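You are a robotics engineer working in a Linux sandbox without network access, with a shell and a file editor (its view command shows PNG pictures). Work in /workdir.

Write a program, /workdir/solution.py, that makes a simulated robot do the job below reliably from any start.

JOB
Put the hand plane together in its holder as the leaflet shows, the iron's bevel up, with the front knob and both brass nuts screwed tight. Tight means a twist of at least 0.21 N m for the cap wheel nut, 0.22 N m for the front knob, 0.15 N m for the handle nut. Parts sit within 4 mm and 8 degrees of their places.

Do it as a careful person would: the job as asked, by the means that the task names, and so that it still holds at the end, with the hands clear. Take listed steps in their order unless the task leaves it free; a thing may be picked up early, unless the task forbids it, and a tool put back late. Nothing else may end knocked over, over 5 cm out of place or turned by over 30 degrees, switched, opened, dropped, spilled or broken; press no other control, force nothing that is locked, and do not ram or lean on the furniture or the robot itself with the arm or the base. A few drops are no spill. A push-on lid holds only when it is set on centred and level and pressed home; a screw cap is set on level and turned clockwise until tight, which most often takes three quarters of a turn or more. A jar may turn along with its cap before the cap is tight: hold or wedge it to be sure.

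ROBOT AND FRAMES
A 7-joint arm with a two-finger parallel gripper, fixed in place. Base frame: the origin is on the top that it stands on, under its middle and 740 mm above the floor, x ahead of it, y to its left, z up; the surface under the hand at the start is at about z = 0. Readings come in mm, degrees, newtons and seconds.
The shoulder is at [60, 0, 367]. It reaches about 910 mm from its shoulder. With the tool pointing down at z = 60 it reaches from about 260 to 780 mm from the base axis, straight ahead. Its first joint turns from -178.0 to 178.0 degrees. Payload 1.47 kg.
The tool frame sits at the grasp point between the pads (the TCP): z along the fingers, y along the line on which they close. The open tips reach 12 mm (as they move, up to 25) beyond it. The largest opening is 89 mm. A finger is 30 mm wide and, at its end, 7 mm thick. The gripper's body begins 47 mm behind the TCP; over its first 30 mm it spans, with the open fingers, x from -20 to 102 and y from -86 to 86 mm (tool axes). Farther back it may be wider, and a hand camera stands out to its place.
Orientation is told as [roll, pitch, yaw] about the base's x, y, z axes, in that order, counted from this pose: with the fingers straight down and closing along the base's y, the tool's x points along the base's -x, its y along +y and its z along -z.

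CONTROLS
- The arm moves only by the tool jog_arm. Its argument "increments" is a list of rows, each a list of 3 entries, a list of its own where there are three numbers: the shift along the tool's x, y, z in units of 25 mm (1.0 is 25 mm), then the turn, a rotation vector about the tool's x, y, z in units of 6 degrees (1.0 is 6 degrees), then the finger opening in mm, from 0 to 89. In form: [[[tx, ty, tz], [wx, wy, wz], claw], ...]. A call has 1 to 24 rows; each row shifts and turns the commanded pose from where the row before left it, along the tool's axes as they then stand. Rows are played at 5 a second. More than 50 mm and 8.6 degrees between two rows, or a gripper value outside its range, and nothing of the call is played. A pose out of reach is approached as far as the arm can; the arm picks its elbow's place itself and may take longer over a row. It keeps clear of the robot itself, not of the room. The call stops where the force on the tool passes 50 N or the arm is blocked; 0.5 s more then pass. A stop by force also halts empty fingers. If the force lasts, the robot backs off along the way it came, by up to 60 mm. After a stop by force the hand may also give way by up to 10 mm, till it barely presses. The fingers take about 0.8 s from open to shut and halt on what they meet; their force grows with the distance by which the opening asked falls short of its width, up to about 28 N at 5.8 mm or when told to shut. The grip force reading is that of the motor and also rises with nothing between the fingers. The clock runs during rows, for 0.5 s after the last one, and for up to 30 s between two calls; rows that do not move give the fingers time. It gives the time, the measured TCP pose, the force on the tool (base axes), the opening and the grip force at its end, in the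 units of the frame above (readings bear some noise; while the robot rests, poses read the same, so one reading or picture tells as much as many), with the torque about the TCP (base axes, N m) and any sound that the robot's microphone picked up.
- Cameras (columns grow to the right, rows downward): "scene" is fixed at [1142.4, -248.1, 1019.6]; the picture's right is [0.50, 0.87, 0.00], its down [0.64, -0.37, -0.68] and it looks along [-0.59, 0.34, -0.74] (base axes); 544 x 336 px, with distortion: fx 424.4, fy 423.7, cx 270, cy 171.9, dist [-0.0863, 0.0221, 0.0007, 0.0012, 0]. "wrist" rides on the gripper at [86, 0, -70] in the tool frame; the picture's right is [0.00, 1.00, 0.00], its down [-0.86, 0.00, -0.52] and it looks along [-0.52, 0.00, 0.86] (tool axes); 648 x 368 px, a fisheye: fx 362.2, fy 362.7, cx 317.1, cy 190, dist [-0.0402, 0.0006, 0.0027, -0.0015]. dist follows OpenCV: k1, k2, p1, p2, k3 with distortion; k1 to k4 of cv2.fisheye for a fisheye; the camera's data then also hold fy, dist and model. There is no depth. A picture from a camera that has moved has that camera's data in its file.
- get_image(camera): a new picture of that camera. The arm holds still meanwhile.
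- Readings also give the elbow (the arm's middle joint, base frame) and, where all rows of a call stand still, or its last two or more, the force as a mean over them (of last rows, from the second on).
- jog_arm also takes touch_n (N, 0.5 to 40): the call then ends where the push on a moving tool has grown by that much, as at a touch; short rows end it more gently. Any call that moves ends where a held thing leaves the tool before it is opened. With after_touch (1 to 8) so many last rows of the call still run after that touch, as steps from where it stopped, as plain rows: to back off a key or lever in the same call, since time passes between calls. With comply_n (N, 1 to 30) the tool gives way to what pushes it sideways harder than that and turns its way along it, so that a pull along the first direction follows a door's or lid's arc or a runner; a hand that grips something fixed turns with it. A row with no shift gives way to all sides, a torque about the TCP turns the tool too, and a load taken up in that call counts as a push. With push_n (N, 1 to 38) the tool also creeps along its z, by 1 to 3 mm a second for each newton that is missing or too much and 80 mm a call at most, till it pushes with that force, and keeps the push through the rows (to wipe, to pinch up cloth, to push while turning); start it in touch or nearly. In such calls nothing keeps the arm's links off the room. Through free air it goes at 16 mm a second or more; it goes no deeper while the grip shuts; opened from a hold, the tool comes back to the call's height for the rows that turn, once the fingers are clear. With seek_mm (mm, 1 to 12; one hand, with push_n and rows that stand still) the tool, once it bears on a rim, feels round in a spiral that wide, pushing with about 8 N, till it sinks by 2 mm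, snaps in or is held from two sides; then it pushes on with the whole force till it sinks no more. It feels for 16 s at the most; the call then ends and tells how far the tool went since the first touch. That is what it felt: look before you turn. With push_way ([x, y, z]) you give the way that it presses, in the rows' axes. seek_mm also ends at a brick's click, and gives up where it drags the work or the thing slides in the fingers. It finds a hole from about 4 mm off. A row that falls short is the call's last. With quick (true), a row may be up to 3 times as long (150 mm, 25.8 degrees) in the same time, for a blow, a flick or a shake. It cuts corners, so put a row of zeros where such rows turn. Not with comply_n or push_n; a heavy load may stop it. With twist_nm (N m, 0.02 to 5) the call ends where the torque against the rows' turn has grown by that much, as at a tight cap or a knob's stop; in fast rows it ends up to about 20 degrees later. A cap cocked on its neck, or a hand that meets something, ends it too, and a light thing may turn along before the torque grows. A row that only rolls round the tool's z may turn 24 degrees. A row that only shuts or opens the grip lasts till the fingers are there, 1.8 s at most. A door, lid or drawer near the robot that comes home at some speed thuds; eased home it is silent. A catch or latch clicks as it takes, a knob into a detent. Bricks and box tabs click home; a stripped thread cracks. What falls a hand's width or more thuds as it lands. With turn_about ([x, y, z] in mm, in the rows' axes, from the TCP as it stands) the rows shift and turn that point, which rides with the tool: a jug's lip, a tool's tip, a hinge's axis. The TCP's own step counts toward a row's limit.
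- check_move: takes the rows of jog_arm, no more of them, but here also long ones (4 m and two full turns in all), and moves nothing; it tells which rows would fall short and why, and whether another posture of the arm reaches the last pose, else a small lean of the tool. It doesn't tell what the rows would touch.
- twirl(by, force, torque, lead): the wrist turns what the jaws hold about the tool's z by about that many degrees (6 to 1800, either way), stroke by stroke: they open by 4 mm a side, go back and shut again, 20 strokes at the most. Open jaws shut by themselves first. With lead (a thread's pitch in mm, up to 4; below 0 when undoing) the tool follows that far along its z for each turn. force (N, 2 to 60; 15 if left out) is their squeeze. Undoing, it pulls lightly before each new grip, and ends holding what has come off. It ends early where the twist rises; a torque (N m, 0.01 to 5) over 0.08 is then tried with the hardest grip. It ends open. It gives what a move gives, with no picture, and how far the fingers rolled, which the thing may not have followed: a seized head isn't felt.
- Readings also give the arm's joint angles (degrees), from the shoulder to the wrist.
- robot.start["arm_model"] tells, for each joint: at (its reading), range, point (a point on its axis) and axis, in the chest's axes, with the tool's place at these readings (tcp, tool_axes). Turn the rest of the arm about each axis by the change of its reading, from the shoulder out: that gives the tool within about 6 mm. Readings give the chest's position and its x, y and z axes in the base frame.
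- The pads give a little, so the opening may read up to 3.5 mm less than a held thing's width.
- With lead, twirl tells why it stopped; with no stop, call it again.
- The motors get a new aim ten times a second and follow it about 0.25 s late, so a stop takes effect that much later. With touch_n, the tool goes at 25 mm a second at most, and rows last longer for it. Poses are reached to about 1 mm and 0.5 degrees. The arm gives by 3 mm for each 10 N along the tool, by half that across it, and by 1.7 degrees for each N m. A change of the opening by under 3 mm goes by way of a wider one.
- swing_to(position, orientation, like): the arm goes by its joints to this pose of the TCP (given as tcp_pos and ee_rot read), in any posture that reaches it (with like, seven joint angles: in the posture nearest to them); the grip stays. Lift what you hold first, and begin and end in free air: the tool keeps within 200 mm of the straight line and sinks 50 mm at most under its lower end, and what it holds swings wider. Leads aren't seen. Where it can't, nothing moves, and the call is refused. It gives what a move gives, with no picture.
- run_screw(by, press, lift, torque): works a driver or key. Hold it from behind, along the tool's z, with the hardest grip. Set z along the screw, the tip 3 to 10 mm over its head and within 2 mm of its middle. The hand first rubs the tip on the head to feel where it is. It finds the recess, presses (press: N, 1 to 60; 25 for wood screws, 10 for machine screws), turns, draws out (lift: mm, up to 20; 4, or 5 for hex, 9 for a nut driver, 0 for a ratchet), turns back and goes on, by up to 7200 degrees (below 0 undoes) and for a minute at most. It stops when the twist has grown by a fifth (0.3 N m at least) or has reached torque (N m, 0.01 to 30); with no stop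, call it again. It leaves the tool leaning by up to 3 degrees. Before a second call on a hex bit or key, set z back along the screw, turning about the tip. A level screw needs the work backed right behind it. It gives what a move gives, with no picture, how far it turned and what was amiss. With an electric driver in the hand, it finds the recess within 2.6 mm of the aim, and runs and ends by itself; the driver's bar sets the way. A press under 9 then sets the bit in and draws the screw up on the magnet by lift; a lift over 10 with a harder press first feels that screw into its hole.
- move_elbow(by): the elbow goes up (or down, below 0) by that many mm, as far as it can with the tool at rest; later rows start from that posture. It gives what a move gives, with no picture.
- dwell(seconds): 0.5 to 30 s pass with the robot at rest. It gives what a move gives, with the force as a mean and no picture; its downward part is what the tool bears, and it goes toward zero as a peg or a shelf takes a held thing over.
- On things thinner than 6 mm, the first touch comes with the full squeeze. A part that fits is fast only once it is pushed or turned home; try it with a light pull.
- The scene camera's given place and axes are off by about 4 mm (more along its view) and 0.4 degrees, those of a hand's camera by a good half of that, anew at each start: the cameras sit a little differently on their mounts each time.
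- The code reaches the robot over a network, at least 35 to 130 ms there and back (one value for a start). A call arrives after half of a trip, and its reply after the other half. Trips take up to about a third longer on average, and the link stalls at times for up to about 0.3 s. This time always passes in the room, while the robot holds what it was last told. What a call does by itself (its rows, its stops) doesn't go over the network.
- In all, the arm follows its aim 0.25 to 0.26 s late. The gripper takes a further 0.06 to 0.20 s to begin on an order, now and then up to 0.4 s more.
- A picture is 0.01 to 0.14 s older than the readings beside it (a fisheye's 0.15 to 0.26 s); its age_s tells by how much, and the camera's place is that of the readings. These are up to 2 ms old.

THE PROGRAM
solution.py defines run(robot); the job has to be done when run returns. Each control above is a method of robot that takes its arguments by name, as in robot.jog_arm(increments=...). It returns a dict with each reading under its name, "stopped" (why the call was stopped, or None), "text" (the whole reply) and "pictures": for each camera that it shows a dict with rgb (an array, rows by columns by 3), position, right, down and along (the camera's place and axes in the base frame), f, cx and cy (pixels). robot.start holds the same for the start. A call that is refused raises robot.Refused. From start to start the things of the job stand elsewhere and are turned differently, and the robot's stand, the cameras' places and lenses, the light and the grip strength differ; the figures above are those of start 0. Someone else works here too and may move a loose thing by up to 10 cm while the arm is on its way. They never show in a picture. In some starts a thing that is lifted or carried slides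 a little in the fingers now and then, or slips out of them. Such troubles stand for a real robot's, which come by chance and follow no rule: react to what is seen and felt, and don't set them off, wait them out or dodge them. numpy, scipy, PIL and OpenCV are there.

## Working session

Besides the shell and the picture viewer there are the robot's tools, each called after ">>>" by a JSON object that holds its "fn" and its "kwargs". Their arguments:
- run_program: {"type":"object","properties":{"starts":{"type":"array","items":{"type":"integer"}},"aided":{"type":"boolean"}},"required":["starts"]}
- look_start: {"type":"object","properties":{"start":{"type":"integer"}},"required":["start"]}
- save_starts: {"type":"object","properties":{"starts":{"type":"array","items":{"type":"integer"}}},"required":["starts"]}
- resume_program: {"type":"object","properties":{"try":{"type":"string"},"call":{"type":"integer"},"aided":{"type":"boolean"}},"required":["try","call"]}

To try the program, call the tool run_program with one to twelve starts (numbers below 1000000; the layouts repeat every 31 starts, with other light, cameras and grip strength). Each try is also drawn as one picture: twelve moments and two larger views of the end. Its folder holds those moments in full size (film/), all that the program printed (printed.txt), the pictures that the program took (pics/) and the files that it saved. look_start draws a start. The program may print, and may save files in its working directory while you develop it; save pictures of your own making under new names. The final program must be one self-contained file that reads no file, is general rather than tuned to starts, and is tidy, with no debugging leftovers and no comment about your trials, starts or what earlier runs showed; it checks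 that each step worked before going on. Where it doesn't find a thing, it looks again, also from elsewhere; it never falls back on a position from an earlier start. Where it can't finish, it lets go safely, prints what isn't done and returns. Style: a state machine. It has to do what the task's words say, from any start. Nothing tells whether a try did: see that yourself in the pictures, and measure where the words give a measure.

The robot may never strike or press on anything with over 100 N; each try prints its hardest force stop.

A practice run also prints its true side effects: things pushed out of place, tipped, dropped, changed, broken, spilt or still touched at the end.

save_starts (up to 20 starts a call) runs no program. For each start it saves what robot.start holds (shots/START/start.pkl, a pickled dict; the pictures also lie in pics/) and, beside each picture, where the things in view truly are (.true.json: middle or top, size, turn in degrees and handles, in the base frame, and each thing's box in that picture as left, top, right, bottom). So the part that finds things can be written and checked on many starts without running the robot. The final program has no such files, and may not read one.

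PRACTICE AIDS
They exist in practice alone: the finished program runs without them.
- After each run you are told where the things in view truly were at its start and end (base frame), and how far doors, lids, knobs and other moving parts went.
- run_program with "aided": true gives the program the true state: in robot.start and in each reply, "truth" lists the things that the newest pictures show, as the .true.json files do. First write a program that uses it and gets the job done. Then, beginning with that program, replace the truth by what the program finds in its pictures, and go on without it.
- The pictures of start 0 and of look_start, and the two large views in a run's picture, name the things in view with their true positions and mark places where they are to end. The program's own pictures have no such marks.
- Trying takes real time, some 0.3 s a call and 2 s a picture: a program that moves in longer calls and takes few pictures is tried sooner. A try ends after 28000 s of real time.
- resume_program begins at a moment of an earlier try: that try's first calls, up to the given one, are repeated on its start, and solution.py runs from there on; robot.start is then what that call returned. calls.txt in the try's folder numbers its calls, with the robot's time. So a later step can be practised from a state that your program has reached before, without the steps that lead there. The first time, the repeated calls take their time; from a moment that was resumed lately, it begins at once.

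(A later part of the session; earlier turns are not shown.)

```bash
cd /workdir/dev; sed -n 300,560p m3_vision.py
```

```text
def not_mat(view):
    return cv2.morphologyEx(np.uint8(view.solid > 0.5), cv2.MORPH_CLOSE, np.ones((3, 3), np.uint8))


def off_colour(part, tint):
    return norm((tint[..., :2] - part.tint) / (0.6 + 0.6 * part.tint[0], 1))


def overlap(view, part, pose, blob, hidden):
    """How well a part at a pose explains a blob, from 0 to 1."""
    model = view.mask(part.pieces, pose) > hidden
    return np.count_nonzero(model & blob) / np.count_nonzero(model | blob)


def cover(view, part, pose, blob, hidden):
    """Shifts and turns a standing part till it covers a blob best."""
    best = overlap(view, part, pose, blob, hidden)
    for step in (6, 3, 1.5):
        moves = [twist(way * step * np.eye(6)[i]) for i in (0, 1, 5)[:3 - part.round] for way in (1, -1)]
        for _ in range(5):
            score, moved = max(((overlap(view, part, pose @ move, blob, hidden), pose @ move) for move in moves),
                               key=lambda tried: tried[0])
            if score <= best:
                break
            best, pose = score, moved
    return pose


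def sightings(view, world, parts):
    """Each way in which a blob may be one of the parts, standing: (score, part, pose), the best first."""
    hidden, out = covered(view, world), []
    for (blob, middle, area, tint), part in itertools.product(blobs(view, not_mat(view) & (1 - hidden)), parts):
        off_tint = off_colour(part, tint)
        faces = np.prod(part.high - part.low) / (part.high - part.low)
        if off_tint > 0.42 or not 0.2 * faces.min() < area < 1.6 * faces.max():
            continue
        z, centre = world.height_of(part, view.onto(middle, 10)), part.cloud.mean(0)
        tries = [frame(view.onto(middle, z + centre[2]), yaw) @ frame(-centre) for yaw in range(0, 360, 360 if part.round else 15)]
        tries.sort(key=lambda pose: -overlap(view, part, pose, blob, hidden))
        if overlap(view, part, tries[0], blob, hidden) < 0.35:
            continue
        others = [pose for pose in tries if abs(wrap(heading(pose) - heading(tries[0]))) > 100]
        for pose in tries[:1] + others[:1]:
            pose, share = fit_edges([view], part.pieces, part.marks, cover(view, part, pose, blob, hidden),
                                    bench_spread(part), (4, 3, 2), hidden=[hidden])
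            whole = view.mask(part.pieces, pose)
            visible = np.count_nonzero(whole > hidden) / max(np.count_nonzero(whole), 1)
            visible *= np.mean(view.inside(view.project(apply(pose, part.cloud)), 0))
            score = (0.6 * overlap(view, part, pose, blob, hidden) + 0.4 * share) * min(1.0, 0.3 + 0.8 * visible)
            out.append((score - 0.6 * max(off_tint - 0.15, 0), part, pose))
    return sorted(out, key=lambda s: -s[0])


def bench_spread(part):
    return ON_BENCH[:5] + (0,) if part.round else ON_BENCH


def changed(view):
    """The pixels that look otherwise than in the earlier picture from the same place."""
    pixels = np.dstack(np.meshgrid(*map(np.arange, view.size)))
    then = sample(view.before.tint, view.before.project(view.onto(pixels, 20)))
    gaps = [norm((view.tint - np.roll(then, shift, (0, 1))) * (1, 1, 0.3)) for shift in itertools.product((-1, 0, 1), repeat=2)]
    out = cv2.morphologyEx(np.uint8(np.min(gaps, 0) > 0.12), cv2.MORPH_OPEN, np.ones((3, 3), np.uint8))
    return cv2.morphologyEx(out, cv2.MORPH_CLOSE, np.ones((5, 5), np.uint8))


def unexplained(view, world, part):
    """The blobs of a part's colour that no known thing accounts for, and the pixels that tell nothing."""
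    hidden = covered(view, world)
    for other, pose in world.loose.items():
        hidden |= view.mask(other.pieces, pose, grow=3)
    if world.rest is not None:
        hidden |= view.mask(IRON_REST.pieces, world.rest, grow=3)
    shown = not_mat(view) & (1 - hidden)
    if view.before is not None:
        compared = hidden & (1 - view.fingers()) & view.mask([block((-230, -120, 0), (230, 120, 60))], world.plane)
        shown, hidden = shown | compared & changed(view), hidden & (1 - compared)
    return [blob for blob in blobs(view, shown) if off_colour(part, blob[3]) < 0.5], hidden


def clues(views, world, part):
    """The spots at which a missing part may lie."""
    spots, seat = [], apply(world.plane @ part.seat, part.middle)
    for view in views:
        for _, middle, area, _ in unexplained(view, world, part)[0]:
            on_plane = PLANE.distance(world.plane, view.onto(middle[None], 25))[0] < 20
            if area > 1.5 * part.size:
                at_seat = norm(view.onto(middle, seat[2]) - seat) < 15
                spots.append(seat if at_seat else view.onto(middle, 25 if on_plane else 10))
    return spots


class Silhouette:
    """What a view shows of a missing part round a spot."""

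    def __init__(self, view, world, part, spot):
        found, self.hidden = unexplained(view, world, part)
        self.view, self.scale, self.shown = view, view.scale(spot), np.zeros_like(self.hidden, bool)
        for mask, middle, _, _ in found:
            if norm(middle - view.project(spot)) * self.scale < 0.7 * part.size + 20:
                self.shown |= mask
        self.pixels = np.float32(np.argwhere(self.shown)[:, ::-1])
        ruled_out = np.pad((1 - (self.shown | self.hidden))[1:-1, 1:-1], 1)
        self.outside = cv2.distanceTransform(np.uint8(ruled_out), cv2.DIST_L2, 3)

    def misfit(self, clouds):
        """For each cloud of points, how far it juts out of the silhouette and falls short of it."""
        pixels = np.float32(self.view.project(clouds))
        out = np.minimum(sample(self.outside, pixels) * self.scale, 15).mean(1)
        if len(self.pixels):
            some = self.pixels[np.linspace(0, len(self.pixels) - 1, 40).astype(int)]
            squares = ((pixels ** 2).sum(-1)[..., None] - 2 * pixels @ some.T).min(1) + (some ** 2).sum(1)
            out += np.minimum(np.sqrt(np.maximum(squares, 0)) * self.scale, 15).mean(1) * min(1, len(self.pixels) / 200)
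        return out

    def overlap(self, part, pose):
        """The areas that the part at a pose and the silhouette share, and that they cover together."""
        model = self.view.mask(part.pieces, pose) > self.hidden
        return np.array([np.sum(model & self.shown), np.sum(model | self.shown)]) * self.scale ** 2


def find_pose(views, world, part, spot):
    """How well a part near a spot explains the views at best, from 0 to 1, and its pose then."""
    for _ in range(2):
        shapes = [Silhouette(view, world, part, spot) for view in views]
        seen = [shape for shape in shapes if len(shape.pixels)]
        if not seen:
            return 0.0, None
        spot = spot + robust_fit(
            lambda x: np.concatenate([(s.view.project(spot + x) - s.pixels.mean(0)) * s.scale for s in seen]),
            np.zeros(3), np.array([40, 40, 15]), 0.3, (60, 30, 15))

    def clouds_at(turns, places):
        return (part.cloud - centre) @ turns.as_matrix().transpose(0, 2, 1) + places[:, None]

    def misfit(turns, places):
        clouds = clouds_at(turns, places)
        lowest = clouds[..., 2].min(1)
        return sum(shape.misfit(clouds) for shape in shapes) + np.maximum(-lowest, 0.3 * alone * lowest)

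    centre, alone = part.cloud.mean(0), world.clearance(spot[None] * (1, 1, 0)) > part.size / 2 + 5
    chance, count, brood = np.random.default_rng(0), 50, 20
    turns = Rotation.concatenate([Rotation.from_rotvec(np.arange(0, 360, 10)[:, None] * Z, degrees=True),
                                  Rotation.from_quat(chance.normal(size=(1500, 4)))])
    places = np.tile(spot, (len(turns), 1))
    lowest = clouds_at(turns, places)[..., 2].min(1)
    places[:, 2] -= lowest if alone else np.minimum(lowest, 0)
    axes, best = turns.as_matrix()[:, :, 2 * part.round:], []
    for index in np.argsort(misfit(turns, places)):
        if len(best) < count and np.all(norm(axes[best] - axes[index]).max(-1, initial=0) > 0.15):
            best.append(index)
    turns, places = turns[best], places[best]
    for spread in 0.75 ** np.arange(9):
        steps = chance.normal(size=(count * brood, 6)) * spread * (np.arange(count * brood) % brood > 0)[:, None]
        parents = np.arange(count * brood) // brood
        turns = Rotation.from_rotvec(12 * steps[:, 3:], degrees=True) * turns[parents]
        places = places[parents] + 5 * steps[:, :3]
        misfits = misfit(turns, places).reshape(count, brood)
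        best = (np.arange(count) * brood + misfits.argmin(1))[np.argsort(misfits.min(1))]
        turns, places = turns[best], places[best]

    def judged(pose):
        pose, share = fit_edges(views, part.pieces, part.marks, pose, (3, 3, 3, 8, 8, 0 if part.round else 8),
                                (4, 3, 2, 2), on_mat=False)
        both, either = sum(shape.overlap(part, pose) for shape in shapes)
        points = apply(pose, part.skin[::4])
        afloat = max(min(points[:, 2].min(), world.clearance(points)) - 2, -points[:, 2].min() - 2, 0)
        note("   hypothesis tilt %.0f yaw %.0f low %.1f share %.2f iou %.2f" % (tilt_of(pose), heading(pose), apply(pose, part.corners)[:, 2].min(), share, both / either), apply(pose, part.middle))
        return 0.5 * share + 0.5 * both / either - 0.02 * afloat + 0.02 * (tilt_of(pose) < 45), pose

    rough = []
    for turn, place in zip(turns.as_rotvec(degrees=True), places):
        pose = twist(np.r_[place, turn]) @ frame(-centre)
        if len(rough) < 6 and all(angle_between(part, pose, other) > 30 for other in rough):
            rough.append(pose)
    for view in views[-2:]:
        rough += [pose for _, _, pose in sightings(view, world, [part]) if norm((apply(pose, centre) - spot)[:2]) < 15][:1]
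    found = max(map(judged, rough), key=lambda f: f[0])
    tips = [frame(centre) @ twist(np.r_[0, 0, 0, angle * axis]) @ frame(-centre) for axis in (X, Y) for angle in (-16, 16)]
    return max([found] + [judged(found[1] @ tip) for tip in tips], key=lambda f: f[0])


def angle_between(part, pose, other):
    change = inv(pose) @ other
    return tilt_of(change) if part.round else norm(untwist(change)[3:])


def find_screw(view, point, reach):
    """The pixel of the holder's screw near a point, or None."""
    steps = np.arange(-reach - 7, reach + 7.01, 0.2)
    grid = point + np.dstack([*np.meshgrid(steps, steps), np.zeros((len(steps),) * 2)])
    pixels = view.project(grid)
    if not view.inside(pixels[::10, ::10], -8).all() or sample(view.fingers(), pixels).mean() > 0.02:
        return None
    colour = sample(view.rgb, pixels) + 4
    grey = colour[..., 2] / colour[..., 0]
    head, patch = cv2.GaussianBlur(grey, (0, 0), 7), cv2.GaussianBlur(grey, (0, 0), 3)
    rim = np.max([np.roll(patch, np.round(d[:2]).astype(int), (0, 1)) for d in ring((0, 0, 0), 26, n=8)], 0)
    response = (head - rim)[35:-35, 35:-35]
    if response.max() < 0.06:
        return None
    row, column = np.unravel_index(response.argmax(), response.shape)
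    centre = grid[row + 35, column + 35]
    warmth = colour[..., 0] - colour[..., 2] * np.median(1 / grey[norm(grid - centre) < 2.0])
    for _ in range(3):
        radius = norm(grid - centre)
        around = warmth[(radius > 4.6) & (radius < 6)]
        weight = np.clip(1.2 - 1.4 * warmth / max(np.median(around), 1), 0, 1) * (radius < 5)
        if weight.sum() < 1:
            return None
        centre = np.tensordot(weight, grid, 2) / weight.sum()
    clean = np.percentile(around, 5) > 0.6 * np.median(around) and 18 < weight.sum() * 0.04 < 48
    return view.project(centre) if clean else None


def calibrate(views, holder, mount, reach):
    """Fits the holder's place and the camera's seat on the hand to the screws in the views."""
    seen = [(view, screw, find_screw(view, apply(holder, screw), reach)) for view in views for screw in SCREWS]
    seen = [s for s in seen if s[2] is not None]
    if len(seen) < 4:
        return holder, mount, 0

    def unpack(x):
        return holder @ frame((x[0], x[1], 0), x[2]), NOMINAL_MOUNT @ twist(x[3:])

    def misfit(x):
        place, seat = unpack(x)
        return np.concatenate([view.project(apply(place, screw), view.tool @ seat) - pixel
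                               for view, screw, pixel in seen])

    x = robust_fit(misfit, np.r_[0, 0, 0, untwist(inv(NOMINAL_MOUNT) @ mount)],
                   np.array([20, 20, 10, 2, 2, 3, 0.25, 0.25, 0.25]), 3.0, (20, 10, 5, 3, 2, 1.5, 1, 1))
    found, mount = unpack(x)
    for view in views:
        view.pose = view.tool @ mount
    return found, mount, int(np.sum(norm(misfit(x).reshape(-1, 2)) < 1))


def stud_contrast(views, plane):
    """How much brighter the tops of the studs are than the body beside them."""
    found = []
    for view, (x, z) in itertools.product(views, [(FRONT_PIN, 25), (CAP_STUD, 49.5), (REAR_PIN, 28)]):
        top, beside = (view.project(apply(plane, ring((x, 0, z - 1), r, n=12))) for r in (1.2, 9))
        if view.inside(beside).all() and not sample(view.fingers(), beside).any():
            found.append(np.median(sample(view.tint, top)[:, 2]) - np.median(sample(view.tint, beside)[:, 2]))
    return np.mean(found) if found else 0.0
```

```bash
cd /workdir/dev; cat m4_plan.py m5_arm.py
```

```text
# ---------------------------------------------------------------- planning

class Chain:
    """The arm's kinematics, from the model that the robot gives."""

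    def __init__(self, start):
        model = start["arm_model"]
        chest = np.array(start["chest position"])
        self.at, self.range = np.array(model["at"]), np.array(model["range"])
        self.points, self.axes = np.array(model["point"]) + chest, np.array(model["axis"])
        self.axes /= norm(self.axes)[:, None]
        self.tool = frame(np.array(model["tcp"]) + chest)
        self.tool[:3, :3] = Rotation.from_matrix(np.array(model["tool_axes"]).T).as_matrix()

    def forward(self, q):
        """The tool's pose, and a point on each joint's axis with its direction."""
        turn, shift, points, axes = np.eye(3), np.zeros(3), [], []
        for point, axis, angle in zip(self.points, self.axes, np.radians(q - self.at)):
            points.append(turn @ point + shift)
            axes.append(turn @ axis)
            turn = turn @ cv2.Rodrigues(axis * angle)[0]
            shift = points[-1] - turn @ point
        pose = frame(shift)
        pose[:3, :3] = turn
        return pose @ self.tool, np.array(points), np.array(axes)

    def solve(self, tool, seed=None):
        """Joint angles with the elbow up and some room to each limit, or None."""
        if norm(apply(tool, (0, 0, -247)) - SHOULDER) > 722:
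            return None
        if seed is None:
            wrist = apply(tool, (0, 0, -247)) - SHOULDER
            way = np.degrees(np.arctan2(wrist[1], wrist[0]))
            far = norm(wrist[:2])
            q = np.array([way, np.interp(far, [200, 700], [0, 65]), 0, np.interp(far, [200, 700], [160, 55]),
                          0, 35, wrap(way - split_turn(tool)[1] - 180)])
        else:
            q = np.array(seed, float)
        for _ in range(40):
            pose, points, axes = self.forward(q)
            turn = cv2.Rodrigues(tool[:3, :3] @ pose[:3, :3].T)[0].ravel()
            error = np.r_[tool[:3, 3] - pose[:3, 3], 200 * turn]
            if norm(error) < 0.5:
                break
            jacobian = np.vstack([np.cross(axes, pose[:3, 3] - points).T, 200 * axes.T])
            gain = jacobian.T @ np.linalg.inv(jacobian @ jacobian.T + 30 * np.eye(6))
            relax = -0.3 * np.radians(q) * [0, 0, 1, 0, 0.1, 0, 0] * min(1.0, norm(error) / 20)
            step = np.degrees(gain @ error + relax - gain @ (jacobian @ relax))
            q = q + step * min(1.0, 20 / np.abs(step).max())
        else:
            return None
        if seed is None:
            q[6] = wrap(q[6])
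        roomy = np.all((q > self.range[:, 0] + 9) & (q < self.range[:, 1] - 9))
        return q if roomy and q[3] > 36 else None

    def poses_through(self, postures, step=3.0):
        """The tool's poses while the joints go evenly from each posture to the next."""
        return [self.forward(q)[0] for a, b in zip(postures, postures[1:])
                for q in np.linspace(a, b, int(norm(b - a) / step) + 2)[1:]]

    def forearm(self, q):
        """Points along the links from the elbow to the flange."""
        points = self.forward(q)[1]
        return np.vstack([np.linspace(points[3], points[4], 6), np.linspace(points[4], points[6], 4)])


LINK_RADIUS = 58
PALM = np.vstack([box_points((-27, -53, -80), (27, 53, -42), 10), box_points((-37, -53, -150), (37, 53, -80)),
                  box_points((-57, -21, -115), (-35, 21, -75), 10), box_points((75, -14, -100), (108, 14, -61), 10),
                  np.linspace((38, 0, -124), (80, 0, -90), 7)])


@functools.cache
def hand_points(opening):
    tip, side = tip_reach(opening), opening / 2
    knuckle = np.array([0, np.interp(opening, [10, 89], [57, 88]), np.interp(opening, [10, 60, 89], [-38, -52, -68])])
    finger = np.vstack([box_points((-15, side, tip - 15), (15, side + 7, tip), 6),
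                        box_points((-15, side, tip - 48), (15, side + 13, tip - 15), 8),
                        *(np.linspace((x, side + 13, tip - 38), knuckle + (x, 0, 0), 6) for x in (-8, 8)),
                        np.linspace(knuckle, (0, 50, -88), 4)])
    return np.vstack([finger, finger * [1, -1, 1], PALM])


class World:
    """What is known of the bench, and the free room that it leaves."""

    def __init__(self, chain):
        self.chain = chain
        self.holder = self.plane = self.leaflet = self.rest = None
        self.loose = {}
        self.fitted = []

    def height_of(self, part, point):
        """The height of what a part near this point lies on."""
        resting = part is IRON and (self.rest is None or norm((point - self.rest[:3, 3])[:2]) < 45)
        return REST_HEIGHT if resting else 0.0

    def stands(self, part, pose):
        """Whether a part at this pose stands the right way up on the mat or on its rest."""
        return tilt_of(pose) < 6 and abs(pose[2, 3] - self.height_of(part, pose[:3, 3])) < 3

    def room_distance(self, points):
        """The distance of each point from the robot's stand, the walls and the leaflet."""
        found = [box_distance(points, (-135, -130, 60), (135, 210, 100)) - 5,
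                 post_distance(points, (0, 0), 112, 70), post_distance(points, SHOULDER[:2], 66, 420),
                 post_distance(points, (-100, 165), 45, 2000)]
        if self.holder is not None:
            local = apply(inv(self.holder), points)
            found += [BACK_WALL - local[:, 1], SIDE_WALLS - np.abs(local[:, 0])]
        if self.leaflet is not None:
            local = apply(inv(self.leaflet), points)
            lean = np.radians(LEAFLET_LEAN)
            found.append(np.maximum(
                box_distance(local, (-LEAFLET_WIDTH / 2, 0, 0), (LEAFLET_WIDTH / 2, LEAFLET_DEPTH, LEAFLET_HEIGHT)),
                local[:, 2] * np.sin(lean) - local[:, 1] * np.cos(lean)))
        return np.min(found, axis=0)

    def clearance(self, points, without=None):
        """The least distance of the points from anything but the bench top and one part."""
        least = self.room_distance(points).min()
        points = points[points[:, 2] < 200]
        if len(points) == 0:
            return least
        found = [part.distance(pose, points) for part, pose in self.loose.items() if part is not without]
        if self.rest is not None:
            found.append(IRON_REST.distance(self.rest, points))
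        if self.plane is not None:
            found.append(PLANE.distance(self.plane, points))
            found += [part.distance(self.plane @ part.seat, points) for part in self.fitted]
        return min([least] + [d.min() for d in found])

    def free(self, tool, q, cloud, margin, without=None, link_margin=LINK_RADIUS):
        points = apply(tool, cloud)
        links = self.chain.forearm(q)
        return (points[:, 2].min() > min(margin, 0.0) - 0.5 and self.clearance(points, without) > margin
                and self.clearance(links) > link_margin and links[:, 2].min() > 100)

    def posture(self, tool, cloud, margin, without=None):
        """The joint angles at a pose if the arm reaches it and stands free there, else None."""
        if self.clearance(apply(tool, cloud), without) <= margin:
            return None
        q = self.chain.solve(tool)
        return q if q is not None and self.free(tool, q, cloud, margin, without) else None

    def route(self, start, q, goal, cloud, low):
        """The poses of a free way from `start` to `goal`, or None. A `low` way rises as late as it can."""
        q_goal = self.chain.solve(goal)
        if q_goal is None:
            return None
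        a, b = start[:3, 3], goal[:3, 3]
        turn = wrap(split_turn(goal)[1] - split_turn(start)[1])
        expected = (q_goal[0] + q_goal[2] - q[0] - q[2]) - (q_goal[6] - q[6])
        turn += 360 * round((expected - turn) / 360)
        ends = [self.clearance(apply(pose, cloud)) for pose in (start, goal)]
        between = (a[:2] + b[:2]) / 2 - SHOULDER[:2]
        detours = [[], [SHOULDER[:2] + between / max(norm(between), 1) * 420]]
        if self.holder is not None:
            xa, xb = (apply(inv(self.holder), p)[0] for p in (a, b))
            detours += [[apply(self.holder, (x, y, 0))[:2] for x in xs]
                        for y in (-40, -180) for xs in ([xa], [xb], [xa, xb], [0])]
        below = max(pose[2, 3] - apply(pose, cloud)[:, 2].min() for pose in (start, goal))
        back = (a - b) * (1, 1, 0) / max(norm((a - b)[:2]), 130)
        tries = [[a, np.r_[b[:2], a[2]] + d * back, b + d * back, b] for d in (100, 130) if low and b[2] > a[2] + 25]
        tries.append([a, b])
        for height in (below + 75, below + 160, below + 220, below + 300):
            z = max(height, min(a[2], b[2]))
            tries += [[a, np.r_[a[:2], max(z, a[2])], *(np.r_[xy, z] for xy in via), np.r_[b[:2], max(z, b[2])], b]
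                      for via in detours]
        for corners in tries:
            poses = interpolate(start, goal, corners, turn)
            if self.follows(poses, q, cloud, (a, b), ends):
                return poses
        return None

    def follows(self, poses, q, cloud, ends, end_clearances):
        """Whether the arm gets through these poses; the margin shrinks towards tight ends."""
        margins = [min([20.0] + [0.7 * c - 1 + 0.15 * norm(pose[:3, 3] - p)
                                 for p, c in zip(ends, end_clearances)]) for pose in poses]
        if any(self.clearance(apply(pose, cloud)) <= m for pose, m in zip(poses, margins)):
            return False
        misses, link_margin = 0, min(self.clearance(self.chain.forearm(q)) - 3, LINK_RADIUS)
        for i, (pose, margin) in enumerate(zip(poses, margins)):
            solved = self.chain.solve(pose, q)
            if solved is None and misses == i and i < 4:
                misses += 1
                continue
            if solved is None or not self.free(pose, solved, cloud, margin, link_margin=link_margin):
                return False
            q = solved
        return True


def interpolate(start, goal, corners, turn, step=22.0, step_turn=4.0):
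    """Poses along the corners; the hand turns on all legs but an upright first and last one."""
    (lean_a, yaw), (lean_b, _) = split_turn(start), split_turn(goal)
    legs = list(zip(corners, corners[1:]))
    shares = np.array([norm((b - a)[:2]) + 1e-3 * (len(legs) == 1 or 0 < i < len(legs) - 1)
                       for i, (a, b) in enumerate(legs)])
    done = np.r_[0, np.cumsum(shares)] / shares.sum()
    swing = abs(turn) + norm(lean_b - lean_a)
    poses = []
    for (a, b), s0, s1 in zip(legs, done, done[1:]):
        n = int(np.ceil(max(norm(b - a) / step, swing * (s1 - s0) / step_turn) / 2)) * 2
        for u in np.arange(1, n + 1) / max(n, 1):
            s = s0 + (s1 - s0) * u
            poses.append(tool_pose(a + (b - a) * u, yaw + turn * s, lean_a + (lean_b - lean_a) * s))
    return poses or [goal]


def hover_over(tool, distance):
    """The pose from which the hand comes in to a grasp."""
    return tool @ frame((0, 0, -distance))


def can_pick(world, part, pose, grasp, margin=3):
    """Whether the hand gets to a grasp, with the fingers open, and away again."""
    tool, cloud = pose @ grasp.tool, hand_points(grasp.opening)
    return (world.clearance(apply(tool, hand_points(grasp.width)), part) > margin - 1
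            and all(world.posture(hover_over(tool, h), cloud, margin + h / 15, part) is not None for h in (0, 15, 35, 70))
            and all(part.distance(pose, apply(hover_over(tool, h), cloud)).min() > 2 for h in range(0, 60, 10)))


RELEASE_TURNS = np.array([frame(pitch=lean, roll=roll) @ DOWN
                          for lean in range(-70, 71, 5) for roll in (0, -10, 10, -20, 20, -30, 30)])


@functools.cache
def hand_corners(width, opening):
    points = np.vstack([hand_points(width), hand_points(opening)])
    return points[ConvexHull(points).vertices]


def releases(part, held, grasp):
    """The costs and the tool's poses for letting go of a held part over the mat at the origin.

    The cheapest leave the part upright, with the least way to fall and the least lean of the hand.
    """
    turns = np.concatenate([[moved_to(inv(held), 0)], RELEASE_TURNS])
    ups = turns[:, 2, :3].T
    part_low = (apply(held, part.corners) @ ups).min(0)
    height = np.maximum(-part_low, 1 - (hand_corners(grasp.width, grasp.opening) @ ups).min(0))
    tilt, lean = (np.degrees(np.arccos(np.clip(c, -1, 1))) for c in (held[:3, 2] @ ups, -ups[2]))
    turns[:, :3, 3] = -turns[:, :3, :3] @ apply(held, part.middle)
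    turns[:, 2, 3] = height
    return tilt / 4 + np.clip(tilt - 5, 0, 8) / 2 + (height + part_low) / 3 + lean / 30 + np.maximum(lean - 70, 0), turns


def pad_contact(part, grasp):
    """How surely the pads meet the part face to face, from 0 to 1."""
    points = apply(inv(grasp.tool), part.skin)
    depth = tip_reach(grasp.width) - points[:, 2]
    inset = np.min([depth, 34 - depth, 15 - np.abs(points[:, 0])], 0)
    between = (np.abs(points[:, 0]) < 15) & (depth > 0) & (depth < 48)
    faces = []
    for side in (-1, 1):
        out = np.where(between, side * points[:, 1], -np.inf)
        if abs(out.max() - grasp.width / 2) > 2:
            return 0.0
        faces.append(np.flatnonzero(out > out.max() - 0.6))
        faces[-1] = faces[-1][np.argsort(-inset[faces[-1]])[:40]]
    askew = norm(points[faces[0], None, ::2] - points[faces[1], ::2]).min()
    return min(1.0, *(inset[face[0]] / 6 for face in faces)) * (askew < 2 + 0.33 * grasp.width)


def fetches(part, pose):
    """Grasps that bring a part to a better place or stand it up, the most promising first."""
    found = []
    for pinch in part.pinches:
        for axis in pinch.directions(pose):
            slope = np.degrees(np.arcsin(np.clip(axis[2], -1, 1)))
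            base = frame(apply(pose, pinch.centre), np.degrees(np.arctan2(-axis[0], axis[1])), roll=slope)
            for lean, side, roll, (depth, play) in itertools.product(
                    range(-70, 71, 10) if abs(slope) < 50 else (), (0, 180), (0, -7, 7, -13, 13, -19, 19),
                    ((13, 15), (9, 15), (5, 15), (11, 8), (7, 8), (3, 8))):
                tips = base @ frame(pitch=lean) @ frame(yaw=side, roll=roll) @ frame((0, 0, -depth))
                grasp = Grasp(tips, pinch.width, play=play)
                lowest = apply(grasp.tool, hand_corners(grasp.width, grasp.opening))[:, 2].min()
                grasp.tool = inv(pose) @ raised(grasp.tool, max(0, 1 - lowest))
                if (contact := pad_contact(part, grasp)) > 0.4:
                    grasp.cost = (pinch.cost + abs(lean) / 20 + abs(roll) / 4 + abs(slope) / 10 + (15 - play) / 5
                                  + 4 * (1 - contact) + releases(part, inv(grasp.tool), grasp)[0].min())
                    found.append(grasp)
    return sorted(found, key=lambda grasp: grasp.cost)


def pushes(world, part, pose, length=60):
    """Straight pushes with shut fingers, as the tool's first and last pose; those that free a part most come first."""
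    found, cloud = [], hand_points(0)
    for way in range(0, 360, 30):
        lane = frame(apply(pose, part.middle) * (1, 1, 0), way)
        points = apply(inv(lane) @ pose, part.skin)
        room = [min(world.clearance(apply(pose, part.cloud) + d * lane[:3, 0] + 3 * Z, part),
                    world.room_distance(apply(lane, [(d, 0, 90)]))[0] - 70) for d in (15, 30, 45)]
        for height, yaw in itertools.product(np.arange(1.5, points[:, 2].max() - 1, 4), (90, -90, 0, 180)):
            met = points[(np.abs(points[:, 1]) < 7) & (points[:, 2] > height + 1), 0]
            if len(met):
                first = lane @ tool_pose((met.min() - (12 if yaw % 180 else 20), 0, height + tip_reach(0)), yaw)
                found.append((height / 4 - min(room) - min(room[-1], 30) / 2, first, frame(length * lane[:3, 0]) @ first))
    for _, first, last in sorted(found, key=lambda f: f[0]):
        way_in = [raised(first, h) for h in (0, 20, 50)]
        if (all(part.distance(pose, apply(tool, cloud)).min() > 2 for tool in way_in)
                and all(world.posture(tool, cloud, 1, part) is not None for tool in way_in + list(np.linspace(first, last, 7)))):
            yield first, last
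# ---------------------------------------------------------------- moving

class Arm:
    """The arm and its hand; `aim` is the pose that it was last told to take."""

    def __init__(self, robot):
        self.robot, self.now, self.mount = robot, robot.start, NOMINAL_MOUNT
        self.aim, self.claw, self.control = self.tool, 89.0, None

    @property
    def tool(self):
        return frame(self.now["tcp_pos"], *self.now["ee_rot"][::-1]) @ DOWN

    @property
    def joints(self):
        """The joint angles; of the two sets that give the arm its shape, the one with the third near zero."""
        q = np.array(self.now["joint angles"], float)
        return np.r_[wrap(q[0] + 180), -q[1], wrap(q[2] + 180), q[3:]] if self.flipped else q

    @property
    def flipped(self):
        """Whether the shoulder has turned over, which leaves its joints little room."""
        return abs(self.now["joint angles"][2]) >= 90

    @property
    def width(self):
        return self.now["gripper_width"]

    def call(self, control, **arguments):
        """Runs a control after which the arm holds the pose that it has reached."""
        self.now = getattr(self.robot, control)(**arguments)
        self.aim, self.control = self.tool, control
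        return self.now["stopped"]

    def play(self, poses, still=0, **options):
        """Goes through the poses, with a pause at each sharp corner. Returns why it stopped, or None."""
        steps, last, before = [], self.aim, np.zeros(3)
        for pose in poses:
            shift = pose[:3, 3] - last[:3, 3]
            if min(norm(shift), norm(before)) > 12 and shift @ before < 0.7 * norm(shift) * norm(before):
                steps.append(np.zeros(6))
            steps.append(untwist(inv(last) @ pose))
            last, before = pose, shift
        rows = [[(s[:3] / 25).tolist(), (s[3:] / 6).tolist(), float(self.claw)] for s in steps + [np.zeros(6)] * still]
        for first in range(0, len(rows), 24):
            if self.call("jog_arm", increments=rows[first:first + 24], **options):
                return self.now["stopped"]
        self.aim = last
        return None

    def line(self, goal, step=25.0, still=0, **options):
        """Goes straight to a pose in rows no longer than `step`."""
        shift, turn = goal[:3, 3] - self.aim[:3, 3], untwist(inv(self.aim) @ goal)[3:]
        n = int(max(1, np.ceil(norm(shift) / step), np.ceil(norm(turn) / 6)))
        poses = [moved_to(self.aim @ twist(np.r_[0, 0, 0, turn * u]), self.aim[:3, 3] + shift * u)
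                 for u in np.arange(1, n + 1) / n]
        return self.play(poses, still, **options)

    def reaches(self, goal):
        """Whether the robot would go straight to a pose."""
        step = untwist(inv(self.aim) @ goal)
        row = [(step[:3] / 25).tolist(), (step[3:] / 6).tolist(), float(self.claw)]
        return "fall short" not in self.robot.check_move(increments=[row])["text"]

    def settle(self, goal, within=(0.4, 0.4, 0.8), tries=6):
        """Corrects the aim by the readings until the tool is that near to a pose."""
        for _ in range(tries):
            error = untwist(inv(self.tool) @ goal)
            if np.all(np.abs(error[:3]) <= within) and norm(error[3:]) < 0.3:
                break
            self.aim = moved_to(self.tool, self.tool[:3, 3] + 0.2 * (goal[:3, 3] - self.tool[:3, 3]))
            self.line(goal, still=1)
        self.aim = goal

    def close_in(self, poses):
        """Goes through the poses, and corrects the aim by the mean error of the readings at them."""
        for count, pose in enumerate(poses, 1):
            if self.line(pose, 10, still=int(count == 1), touch_n=15):
                return
            self.aim = pose @ twist(untwist(inv(pose) @ self.tool) / count)

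    def grip(self, opening, still=1):
        self.claw = opening
        self.play([], still)

    def look(self):
        picture = self.robot.get_image(camera="wrist")["pictures"]["wrist"]
        return View(picture, self.tool, self.mount, self.width)


def camera_pose(target, yaw, elevation, distance):
    """The tool's pose at which the wrist camera looks down at a point from that angle and distance."""
    tool = frame(yaw=yaw, pitch=elevation - 58.85) @ DOWN
    camera = tool @ NOMINAL_MOUNT
    return moved_to(tool, np.asarray(target) - camera[:3, 2] * distance - camera[:3, 3])
```

```bash
cd /workdir/dev; sed -n 1,300p m6_job.py
```

```text
# ---------------------------------------------------------------- the job

SETBACKS_PER_PART, APPROACHES_PER_PART = 12, 30
SEARCH_OFFSETS = np.vstack([np.zeros((1, 3)), ring((0, 0, 0), 0.9, n=6)[[0, 3, 1, 4, 2, 5]], ring((0, 0, 0), 1.8, n=8)])
SWEEPS = ((0, -90, (400, 450)), (-60, -200, (330, 400)), (60, 20, (330, 400)))


def bearing(point):
    return np.degrees(np.arctan2(point[1], point[0] - SHOULDER[0]))


class Job:
    """The state machine. Each state is a method that returns the next state, or raises Trouble."""

    def __init__(self, robot):
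        self.robot, self.arm, self.world = robot, Arm(robot), World(Chain(robot.start))
        self.views, self.record = [], []
        self.begin_part()

    def begin_part(self):
        self.grasp = self.hold = None
        self.failed, self.setbacks, self.approaches = [], 0, 0
        self.stood, self.tight, self.thread_left, self.axis = True, False, THREAD_LENGTH, Z

    @property
    def part(self):
        return PARTS[len(self.world.fitted)]

    @property
    def seat(self):
        return self.world.plane @ self.part.seat

    @property
    def held(self):
        """The held part's pose in the tool's frame, or None."""
        return self.hold and self.hold.pose

    def run(self, state):
        while state:
            try:
                state = state()
            except Exception as trouble:
                print(f"{self.part.name}: {trouble}")
                self.setbacks += 1
                if self.setbacks <= SETBACKS_PER_PART:
                    state = self.recover
                else:
                    state = None if state == self.give_up else self.give_up
        left = [part.name for part in PARTS if part not in self.world.fitted]
        print("Not fitted: " + ", ".join(left) if left else "The plane is assembled.")

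    # -- ways and views

    def cloud(self):
        """Points on the hand and on what it holds, in the tool's frame."""
        points = hand_points(round(self.arm.width))
        return points if self.held is None else np.vstack([points, apply(self.held, self.part.cloud)])

    def plain_posture(self):
        """Joint angles with the hand high over the bench and each joint far from its limits."""
        holder = self.world.holder
        way = 10 if holder is None else bearing(apply(holder, (0, -150, 0)))
        return np.array([way, -8, 0, 118, 0, 70, np.clip(self.arm.joints[6], -140, 140)])

    def unwind(self):
        """Takes the arm joint by joint to the plain posture."""
        arm, world = self.arm, self.world
        arm.aim = arm.tool
        stopped = arm.line(raised(arm.tool, max(280 - arm.tool[2, 3], 0)), still=2)
        q, plain = arm.joints, self.plain_posture()
        poses = world.chain.poses_through([q, np.r_[plain[:4], q[4:]], plain])
        if stopped or min(world.clearance(apply(pose, self.cloud())) for pose in poses) < 10 or arm.play(poses, still=2):
            raise Trouble("the arm is twisted and does not get free")
        note("unwound", q, arm.now["joint angles"])
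        if np.abs(arm.now["joint angles"] - plain).max() > 40:
            arm.call("swing_to", position=arm.now["tcp_pos"], orientation=arm.now["ee_rot"], like=plain.tolist())
            note("swung", arm.now["joint angles"], arm.now["stopped"])

    def travel(self, goal, opening=None):
        """Goes to a pose by a free way. Returns False if there is none."""
        arm, world, holding = self.arm, self.world, self.hold is not None
        cloud = self.cloud() if opening is None else np.vstack([self.cloud(), hand_points(opening)])
        if arm.control in (None, "jog_arm") and world.clearance(apply(arm.tool, self.cloud())) > 10:
            if abs(arm.joints[4]) > 100 or arm.flipped and not holding:
                self.unwind()
            elif abs(np.prod(np.sin(np.radians(arm.joints[1:3])))) > 0.2:
                arm.call("move_elbow", by=200)
        way = world.route(arm.tool, arm.joints, goal, cloud, holding)
        if way is None and world.route(arm.tool, arm.joints, world.chain.forward(self.plain_posture())[0], cloud, False) is None:
            self.unwind()
            way = world.route(arm.tool, arm.joints, goal, cloud, holding)
        if way is None:
            return False
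        arm.aim, arm.claw = arm.tool, arm.claw if opening is None else opening
        if arm.play(way[1::2] or way, still=2):
            raise Trouble(f"the arm was stopped on its way ({arm.now['stopped']})")
        if norm(untwist(inv(goal) @ arm.tool)) > 8:
            raise Trouble("the arm did not get where it was sent")
        return True

    def look_at(self, target, yaws, elevations, distances):
        """A picture of a point from the first of these places that the arm gets to, in a list."""
        for distance, elevation, yaw in itertools.product(distances, elevations, yaws):
            pose = camera_pose(target, yaw, elevation, distance)
            if self.world.posture(pose, hand_points(89), 20) is not None and self.travel(pose, 89):
                return [self.arm.look()]
        return []

    def look_down(self, target, distances, turn=0):
        return self.look_at(target, bearing(target) + turn + np.array([0, 40, -40, 90, -90]), (75, 60, 90, 50), distances)

    def sweep(self, turn, y, distances):
        """Pictures along the whole bench."""
        targets = [apply(self.world.holder, (x, y, 0)) for x in (-290, 0, 290)]
        targets.sort(key=lambda t: norm(t - self.arm.tool[:3, 3]))
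        return [view for target in targets for view in self.look_down(target, distances, turn)]

    def picture_plane(self):
        """New pictures from the places of the last record of the plane, each linked to its earlier one."""
        views = []
        for before in sorted(self.record, key=lambda v: norm((v.tool - self.arm.tool)[:3, 3])):
            if self.travel(before.tool, 89):
                self.arm.settle(before.tool, 1.0, 2)
                views.append(self.arm.look())
                views[-1].before = before
        return views

    def take_stock(self, views, least):
        """Notes where loose parts stand in these views. Returns those that were seen."""
        world, found = self.world, {}
        wanted = [part for part in PARTS if part not in world.fitted]
        seen = sorted((s for view in views for s in sightings(view, world, wanted)), key=lambda s: -s[0])
        for score, part, pose in seen:
            if (part not in found and score > (least if part is self.part else max(least, 0.7 * (part in world.loose)))
                    and all(norm((pose - other)[:2, 3]) > 22 for other in found.values())):
                found[part] = pose
        note("stock", *["%s %.2f%s" % (p.name, k, "" if p in found and found[p] is q else "-") for k, p, q in seen if k > 0.5][:14])
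        world.loose.update(found)
        if IRON in found and world.rest is None:
            world.rest = raised(found[IRON], -REST_HEIGHT)
        return found

    # -- finding things

    def find_holder(self):
        arm, world = self.arm, self.world
        arm.line(raised(arm.tool, max(350 - arm.tool[2, 3], 0)), 45)
        self.views = []
        for turn in (None, 40, -30, 5):
            if turn is not None:
                place = apply(frame((SHOULDER[0], 0, 0), turn), (330, 0, 380))
                any(self.travel(tool_pose(place, turn + side)) for side in (-25, 25))
            self.views.append(arm.look())
            views = self.views + [View(self.robot.get_image(camera="scene")["pictures"]["scene"])]
            holder, score = match_plan(views, 12, HOLDER_PLAN, (450, 50), 420, range(0, 180, 3))
            note("holder", score)
            if score > 0.8:
                break
        if score < 0.7:
            raise Trouble("the holder is not to be seen")
        holder = match_plan(views, 12, HOLDER_PLAN, holder[:2, 3], 24, heading(holder) + np.arange(-4, 4.1), 2.0)[0]
        if apply(inv(holder), (0, 0, 0))[1] > 0:
            holder = holder @ frame(yaw=180)
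        world.holder = world.plane = holder
        world.leaflet, score = match_plan(views, 0, LEAFLET_PLAN, apply(holder, (-30, 110, 0)), 160,
                                          heading(holder) + np.arange(-14, 15, 2))
        note("leaflet", score, untwist(inv(holder) @ world.leaflet))
        return self.survey

    def survey(self):
        """Looks over the whole bench, from other sides too while a part is missing."""
        views, self.views = self.views, []
        for sweep in SWEEPS:
            views += self.sweep(*sweep)
            if len(self.take_stock(views, 0.6)) == len(PARTS):
                break
        return self.calibrate

    def calibrate(self):
        """Measures the holder's place and the camera's seat on the hand, and makes a first record of the plane."""
        arm, world, views, record = self.arm, self.world, [], []
        for x, turn, elevations, distances in ((-125, 90, (60, 70), (190, 230)), (-125, 0, (65, 75), (190, 230)),
                                               (125, 0, (75, 65), (260, 290)), (125, 90, (60, 70), (260, 290)),
                                               (125, 180, (65, 75), (260, 290)), (-125, 180, (75, 65), (190, 230))):
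            yaws = heading(world.holder) + turn + np.array([0, 25, -25])
            views += self.look_at(apply(world.holder, (x, 0, 14)), yaws, elevations, distances)
        for turn, elevations in ((135, (55, 65)), (90, (80, 70)), (45, (55, 65))):
            yaws = heading(world.holder) + turn + np.array([0, 15, -15, 30, -30])
            record += self.look_at(apply(world.holder, (0, 0, 30)), yaws, elevations, (320, 360))
        holder, mount = world.holder, arm.mount
        for reach in (10, 4, 2):
            holder, mount, count = calibrate(views + record, holder, mount, reach)
        note("calibrated", len(views), len(record), count, untwist(inv(NOMINAL_MOUNT) @ mount), holder[:2, 3], heading(holder))
        if count < 10:
            raise Trouble("the holder's screws are not to be seen")
        world.holder, arm.mount, self.record = holder, mount, record
        note("studs", stud_contrast(views, holder), stud_contrast(views, holder @ frame(yaw=180)))
        world.plane = max((holder, holder @ frame(yaw=180)), key=lambda plane: stud_contrast(views, plane))
        return self.size_up

    def search(self):
        """Looks for the part round the place where it was last, then on the plane, then all over the bench."""
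        world, tried = self.world, []
        last = world.loose.pop(self.part, self.arm.tool)[:3, 3] * (1, 1, 0)
        near_plane = PLANE.distance(world.plane, last[None])[0] < 60
        looks = [lambda: self.look_down(last, (330, 380, 430)), self.picture_plane][::-1 if near_plane else 1]
        for look in looks + [functools.partial(self.sweep, *sweep) for sweep in SWEEPS]:
            views = look()
            for spot in sorted(clues(views, world, self.part), key=lambda s: norm((s - last)[:2])):
                if all(norm(spot - other) > 35 for other in tried):
                    tried.append(spot)
                    if self.examine(spot, [view for view in views if view.before]):
                        return self.resume
        world.loose.clear()
        self.take_stock(views, 0.6)
        raise Trouble("it is not to be seen")

    def examine(self, spot, plane_views):
        """Looks at a spot from all round. Returns whether the part is there, and notes how it lies."""
        world, part, views = self.world, self.part, []
        note("examine", spot)
        if PLANE.distance(world.plane, spot[None])[0] < part.size / 2 + 15:
            views = list(plane_views) or self.picture_plane()
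        for turn in (-100, 20, 140):
            views += self.look_at(spot, bearing(spot) + turn + np.array([0, 30, -30, 60, -60, 100, -100]),
                                  (58, 68, 48, 38), part.size + np.array([190, 250]))
        score, pose = find_pose(views, world, part, spot)
        note("found", score, *[v.index for v in views])
        if score < 0.5:
            return False
        note(*[show(view, part, pose) for view in views][:0])
        if part is HANDLE_NUT and pose[:3, 2] @ self.axis < 0:
            pose = pose @ NUT_REVERSED
        self.axis = pose[:3, 2]
        if world.stands(part, pose):
            pose = frame((*pose[:2, 3], world.height_of(part, pose[:3, 3])), heading(pose))
        world.loose[part] = pose
        return True

    def in_seat(self, pose, above=0.0):
        """Whether the part at this pose is in its seat, or at most that far straight above it."""
        off = apply(pose, self.part.middle) - apply(self.seat, self.part.middle)
        return norm(off - np.clip(off[2], 0, above) * Z) < 2.5 and angle_between(self.part, pose, self.seat) < 6

    def resume(self):
        """Goes on according to where the part was found."""
        pose = self.world.loose[self.part]
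        if self.in_seat(pose) and (self.tight or not self.part.round):
            self.views = self.picture_plane()
            return self.book
        return self.regrip if self.part.round and self.in_seat(pose, THREAD_LENGTH) else self.approach

    # -- taking a part

    def choose_grasp(self, pose):
        """The grasps that the hand gets to, the best first. Fetches like those that failed are left out."""
        world, part, yaw = self.world, self.part, split_turn(self.arm.tool)[1]
        if world.stands(part, pose):
            fitting = sorted(part.grasps, key=lambda g: (
                not part.round and world.chain.solve(self.seat @ g.tool) is None,
                g.cost + abs(wrap(split_turn(pose @ g.tool)[1] - yaw)) / 400))
            yield from (grasp for grasp in fitting if can_pick(world, part, pose, grasp))
        others = [grasp for grasp in fetches(part, pose)
                  if all(norm(untwist(inv(tool) @ pose @ grasp.tool)) > 18 for tool in self.failed)]
        for margin in (3, 1):
            yield from (grasp for grasp in others if can_pick(world, part, pose, grasp, margin))

    def size_up(self):
        """Sees from both sides which way round a standing part is."""
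        world, part, views = self.world, self.part, []
        if part not in world.loose:
            return self.search
        if part.round:
            return self.approach
        pose = world.loose[part]
        for side in (90, -90):
            views += self.look_at(apply(pose, part.middle), heading(pose) + side + np.array([0, 25, -25, 50, -50]),
                                  (65, 55, 78), part.size + np.array([110, 160]))
        return self.approach if part in self.take_stock(views, 0.6) else self.search

    def approach(self):
        """Goes over the part and sees that it is still there."""
        arm, world, part = self.arm, self.world, self.part
        self.approaches += 1
        if self.approaches > APPROACHES_PER_PART:
            return self.give_up
        pose = world.loose[part]
        for grasp in itertools.islice(self.choose_grasp(pose), 8):
            tool = pose @ grasp.tool
            if any(self.travel(hover_over(tool, h), grasp.opening) for h in (100, 70)) and arm.reaches(tool):
                break
        else:
            return self.nudge
        self.grasp, self.stood = grasp, world.stands(part, pose)
        note("grasp", grasp in part.grasps, "w", grasp.width, "lean", tilt_of(pose @ grasp.tool @ DOWN), "cost", grasp.cost, "stood", self.stood)
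        if not self.stood:
            return self.pick
        seen = self.take_stock([view := arm.look()], 0.5).get(part)
        if seen is None:
            return self.search
```

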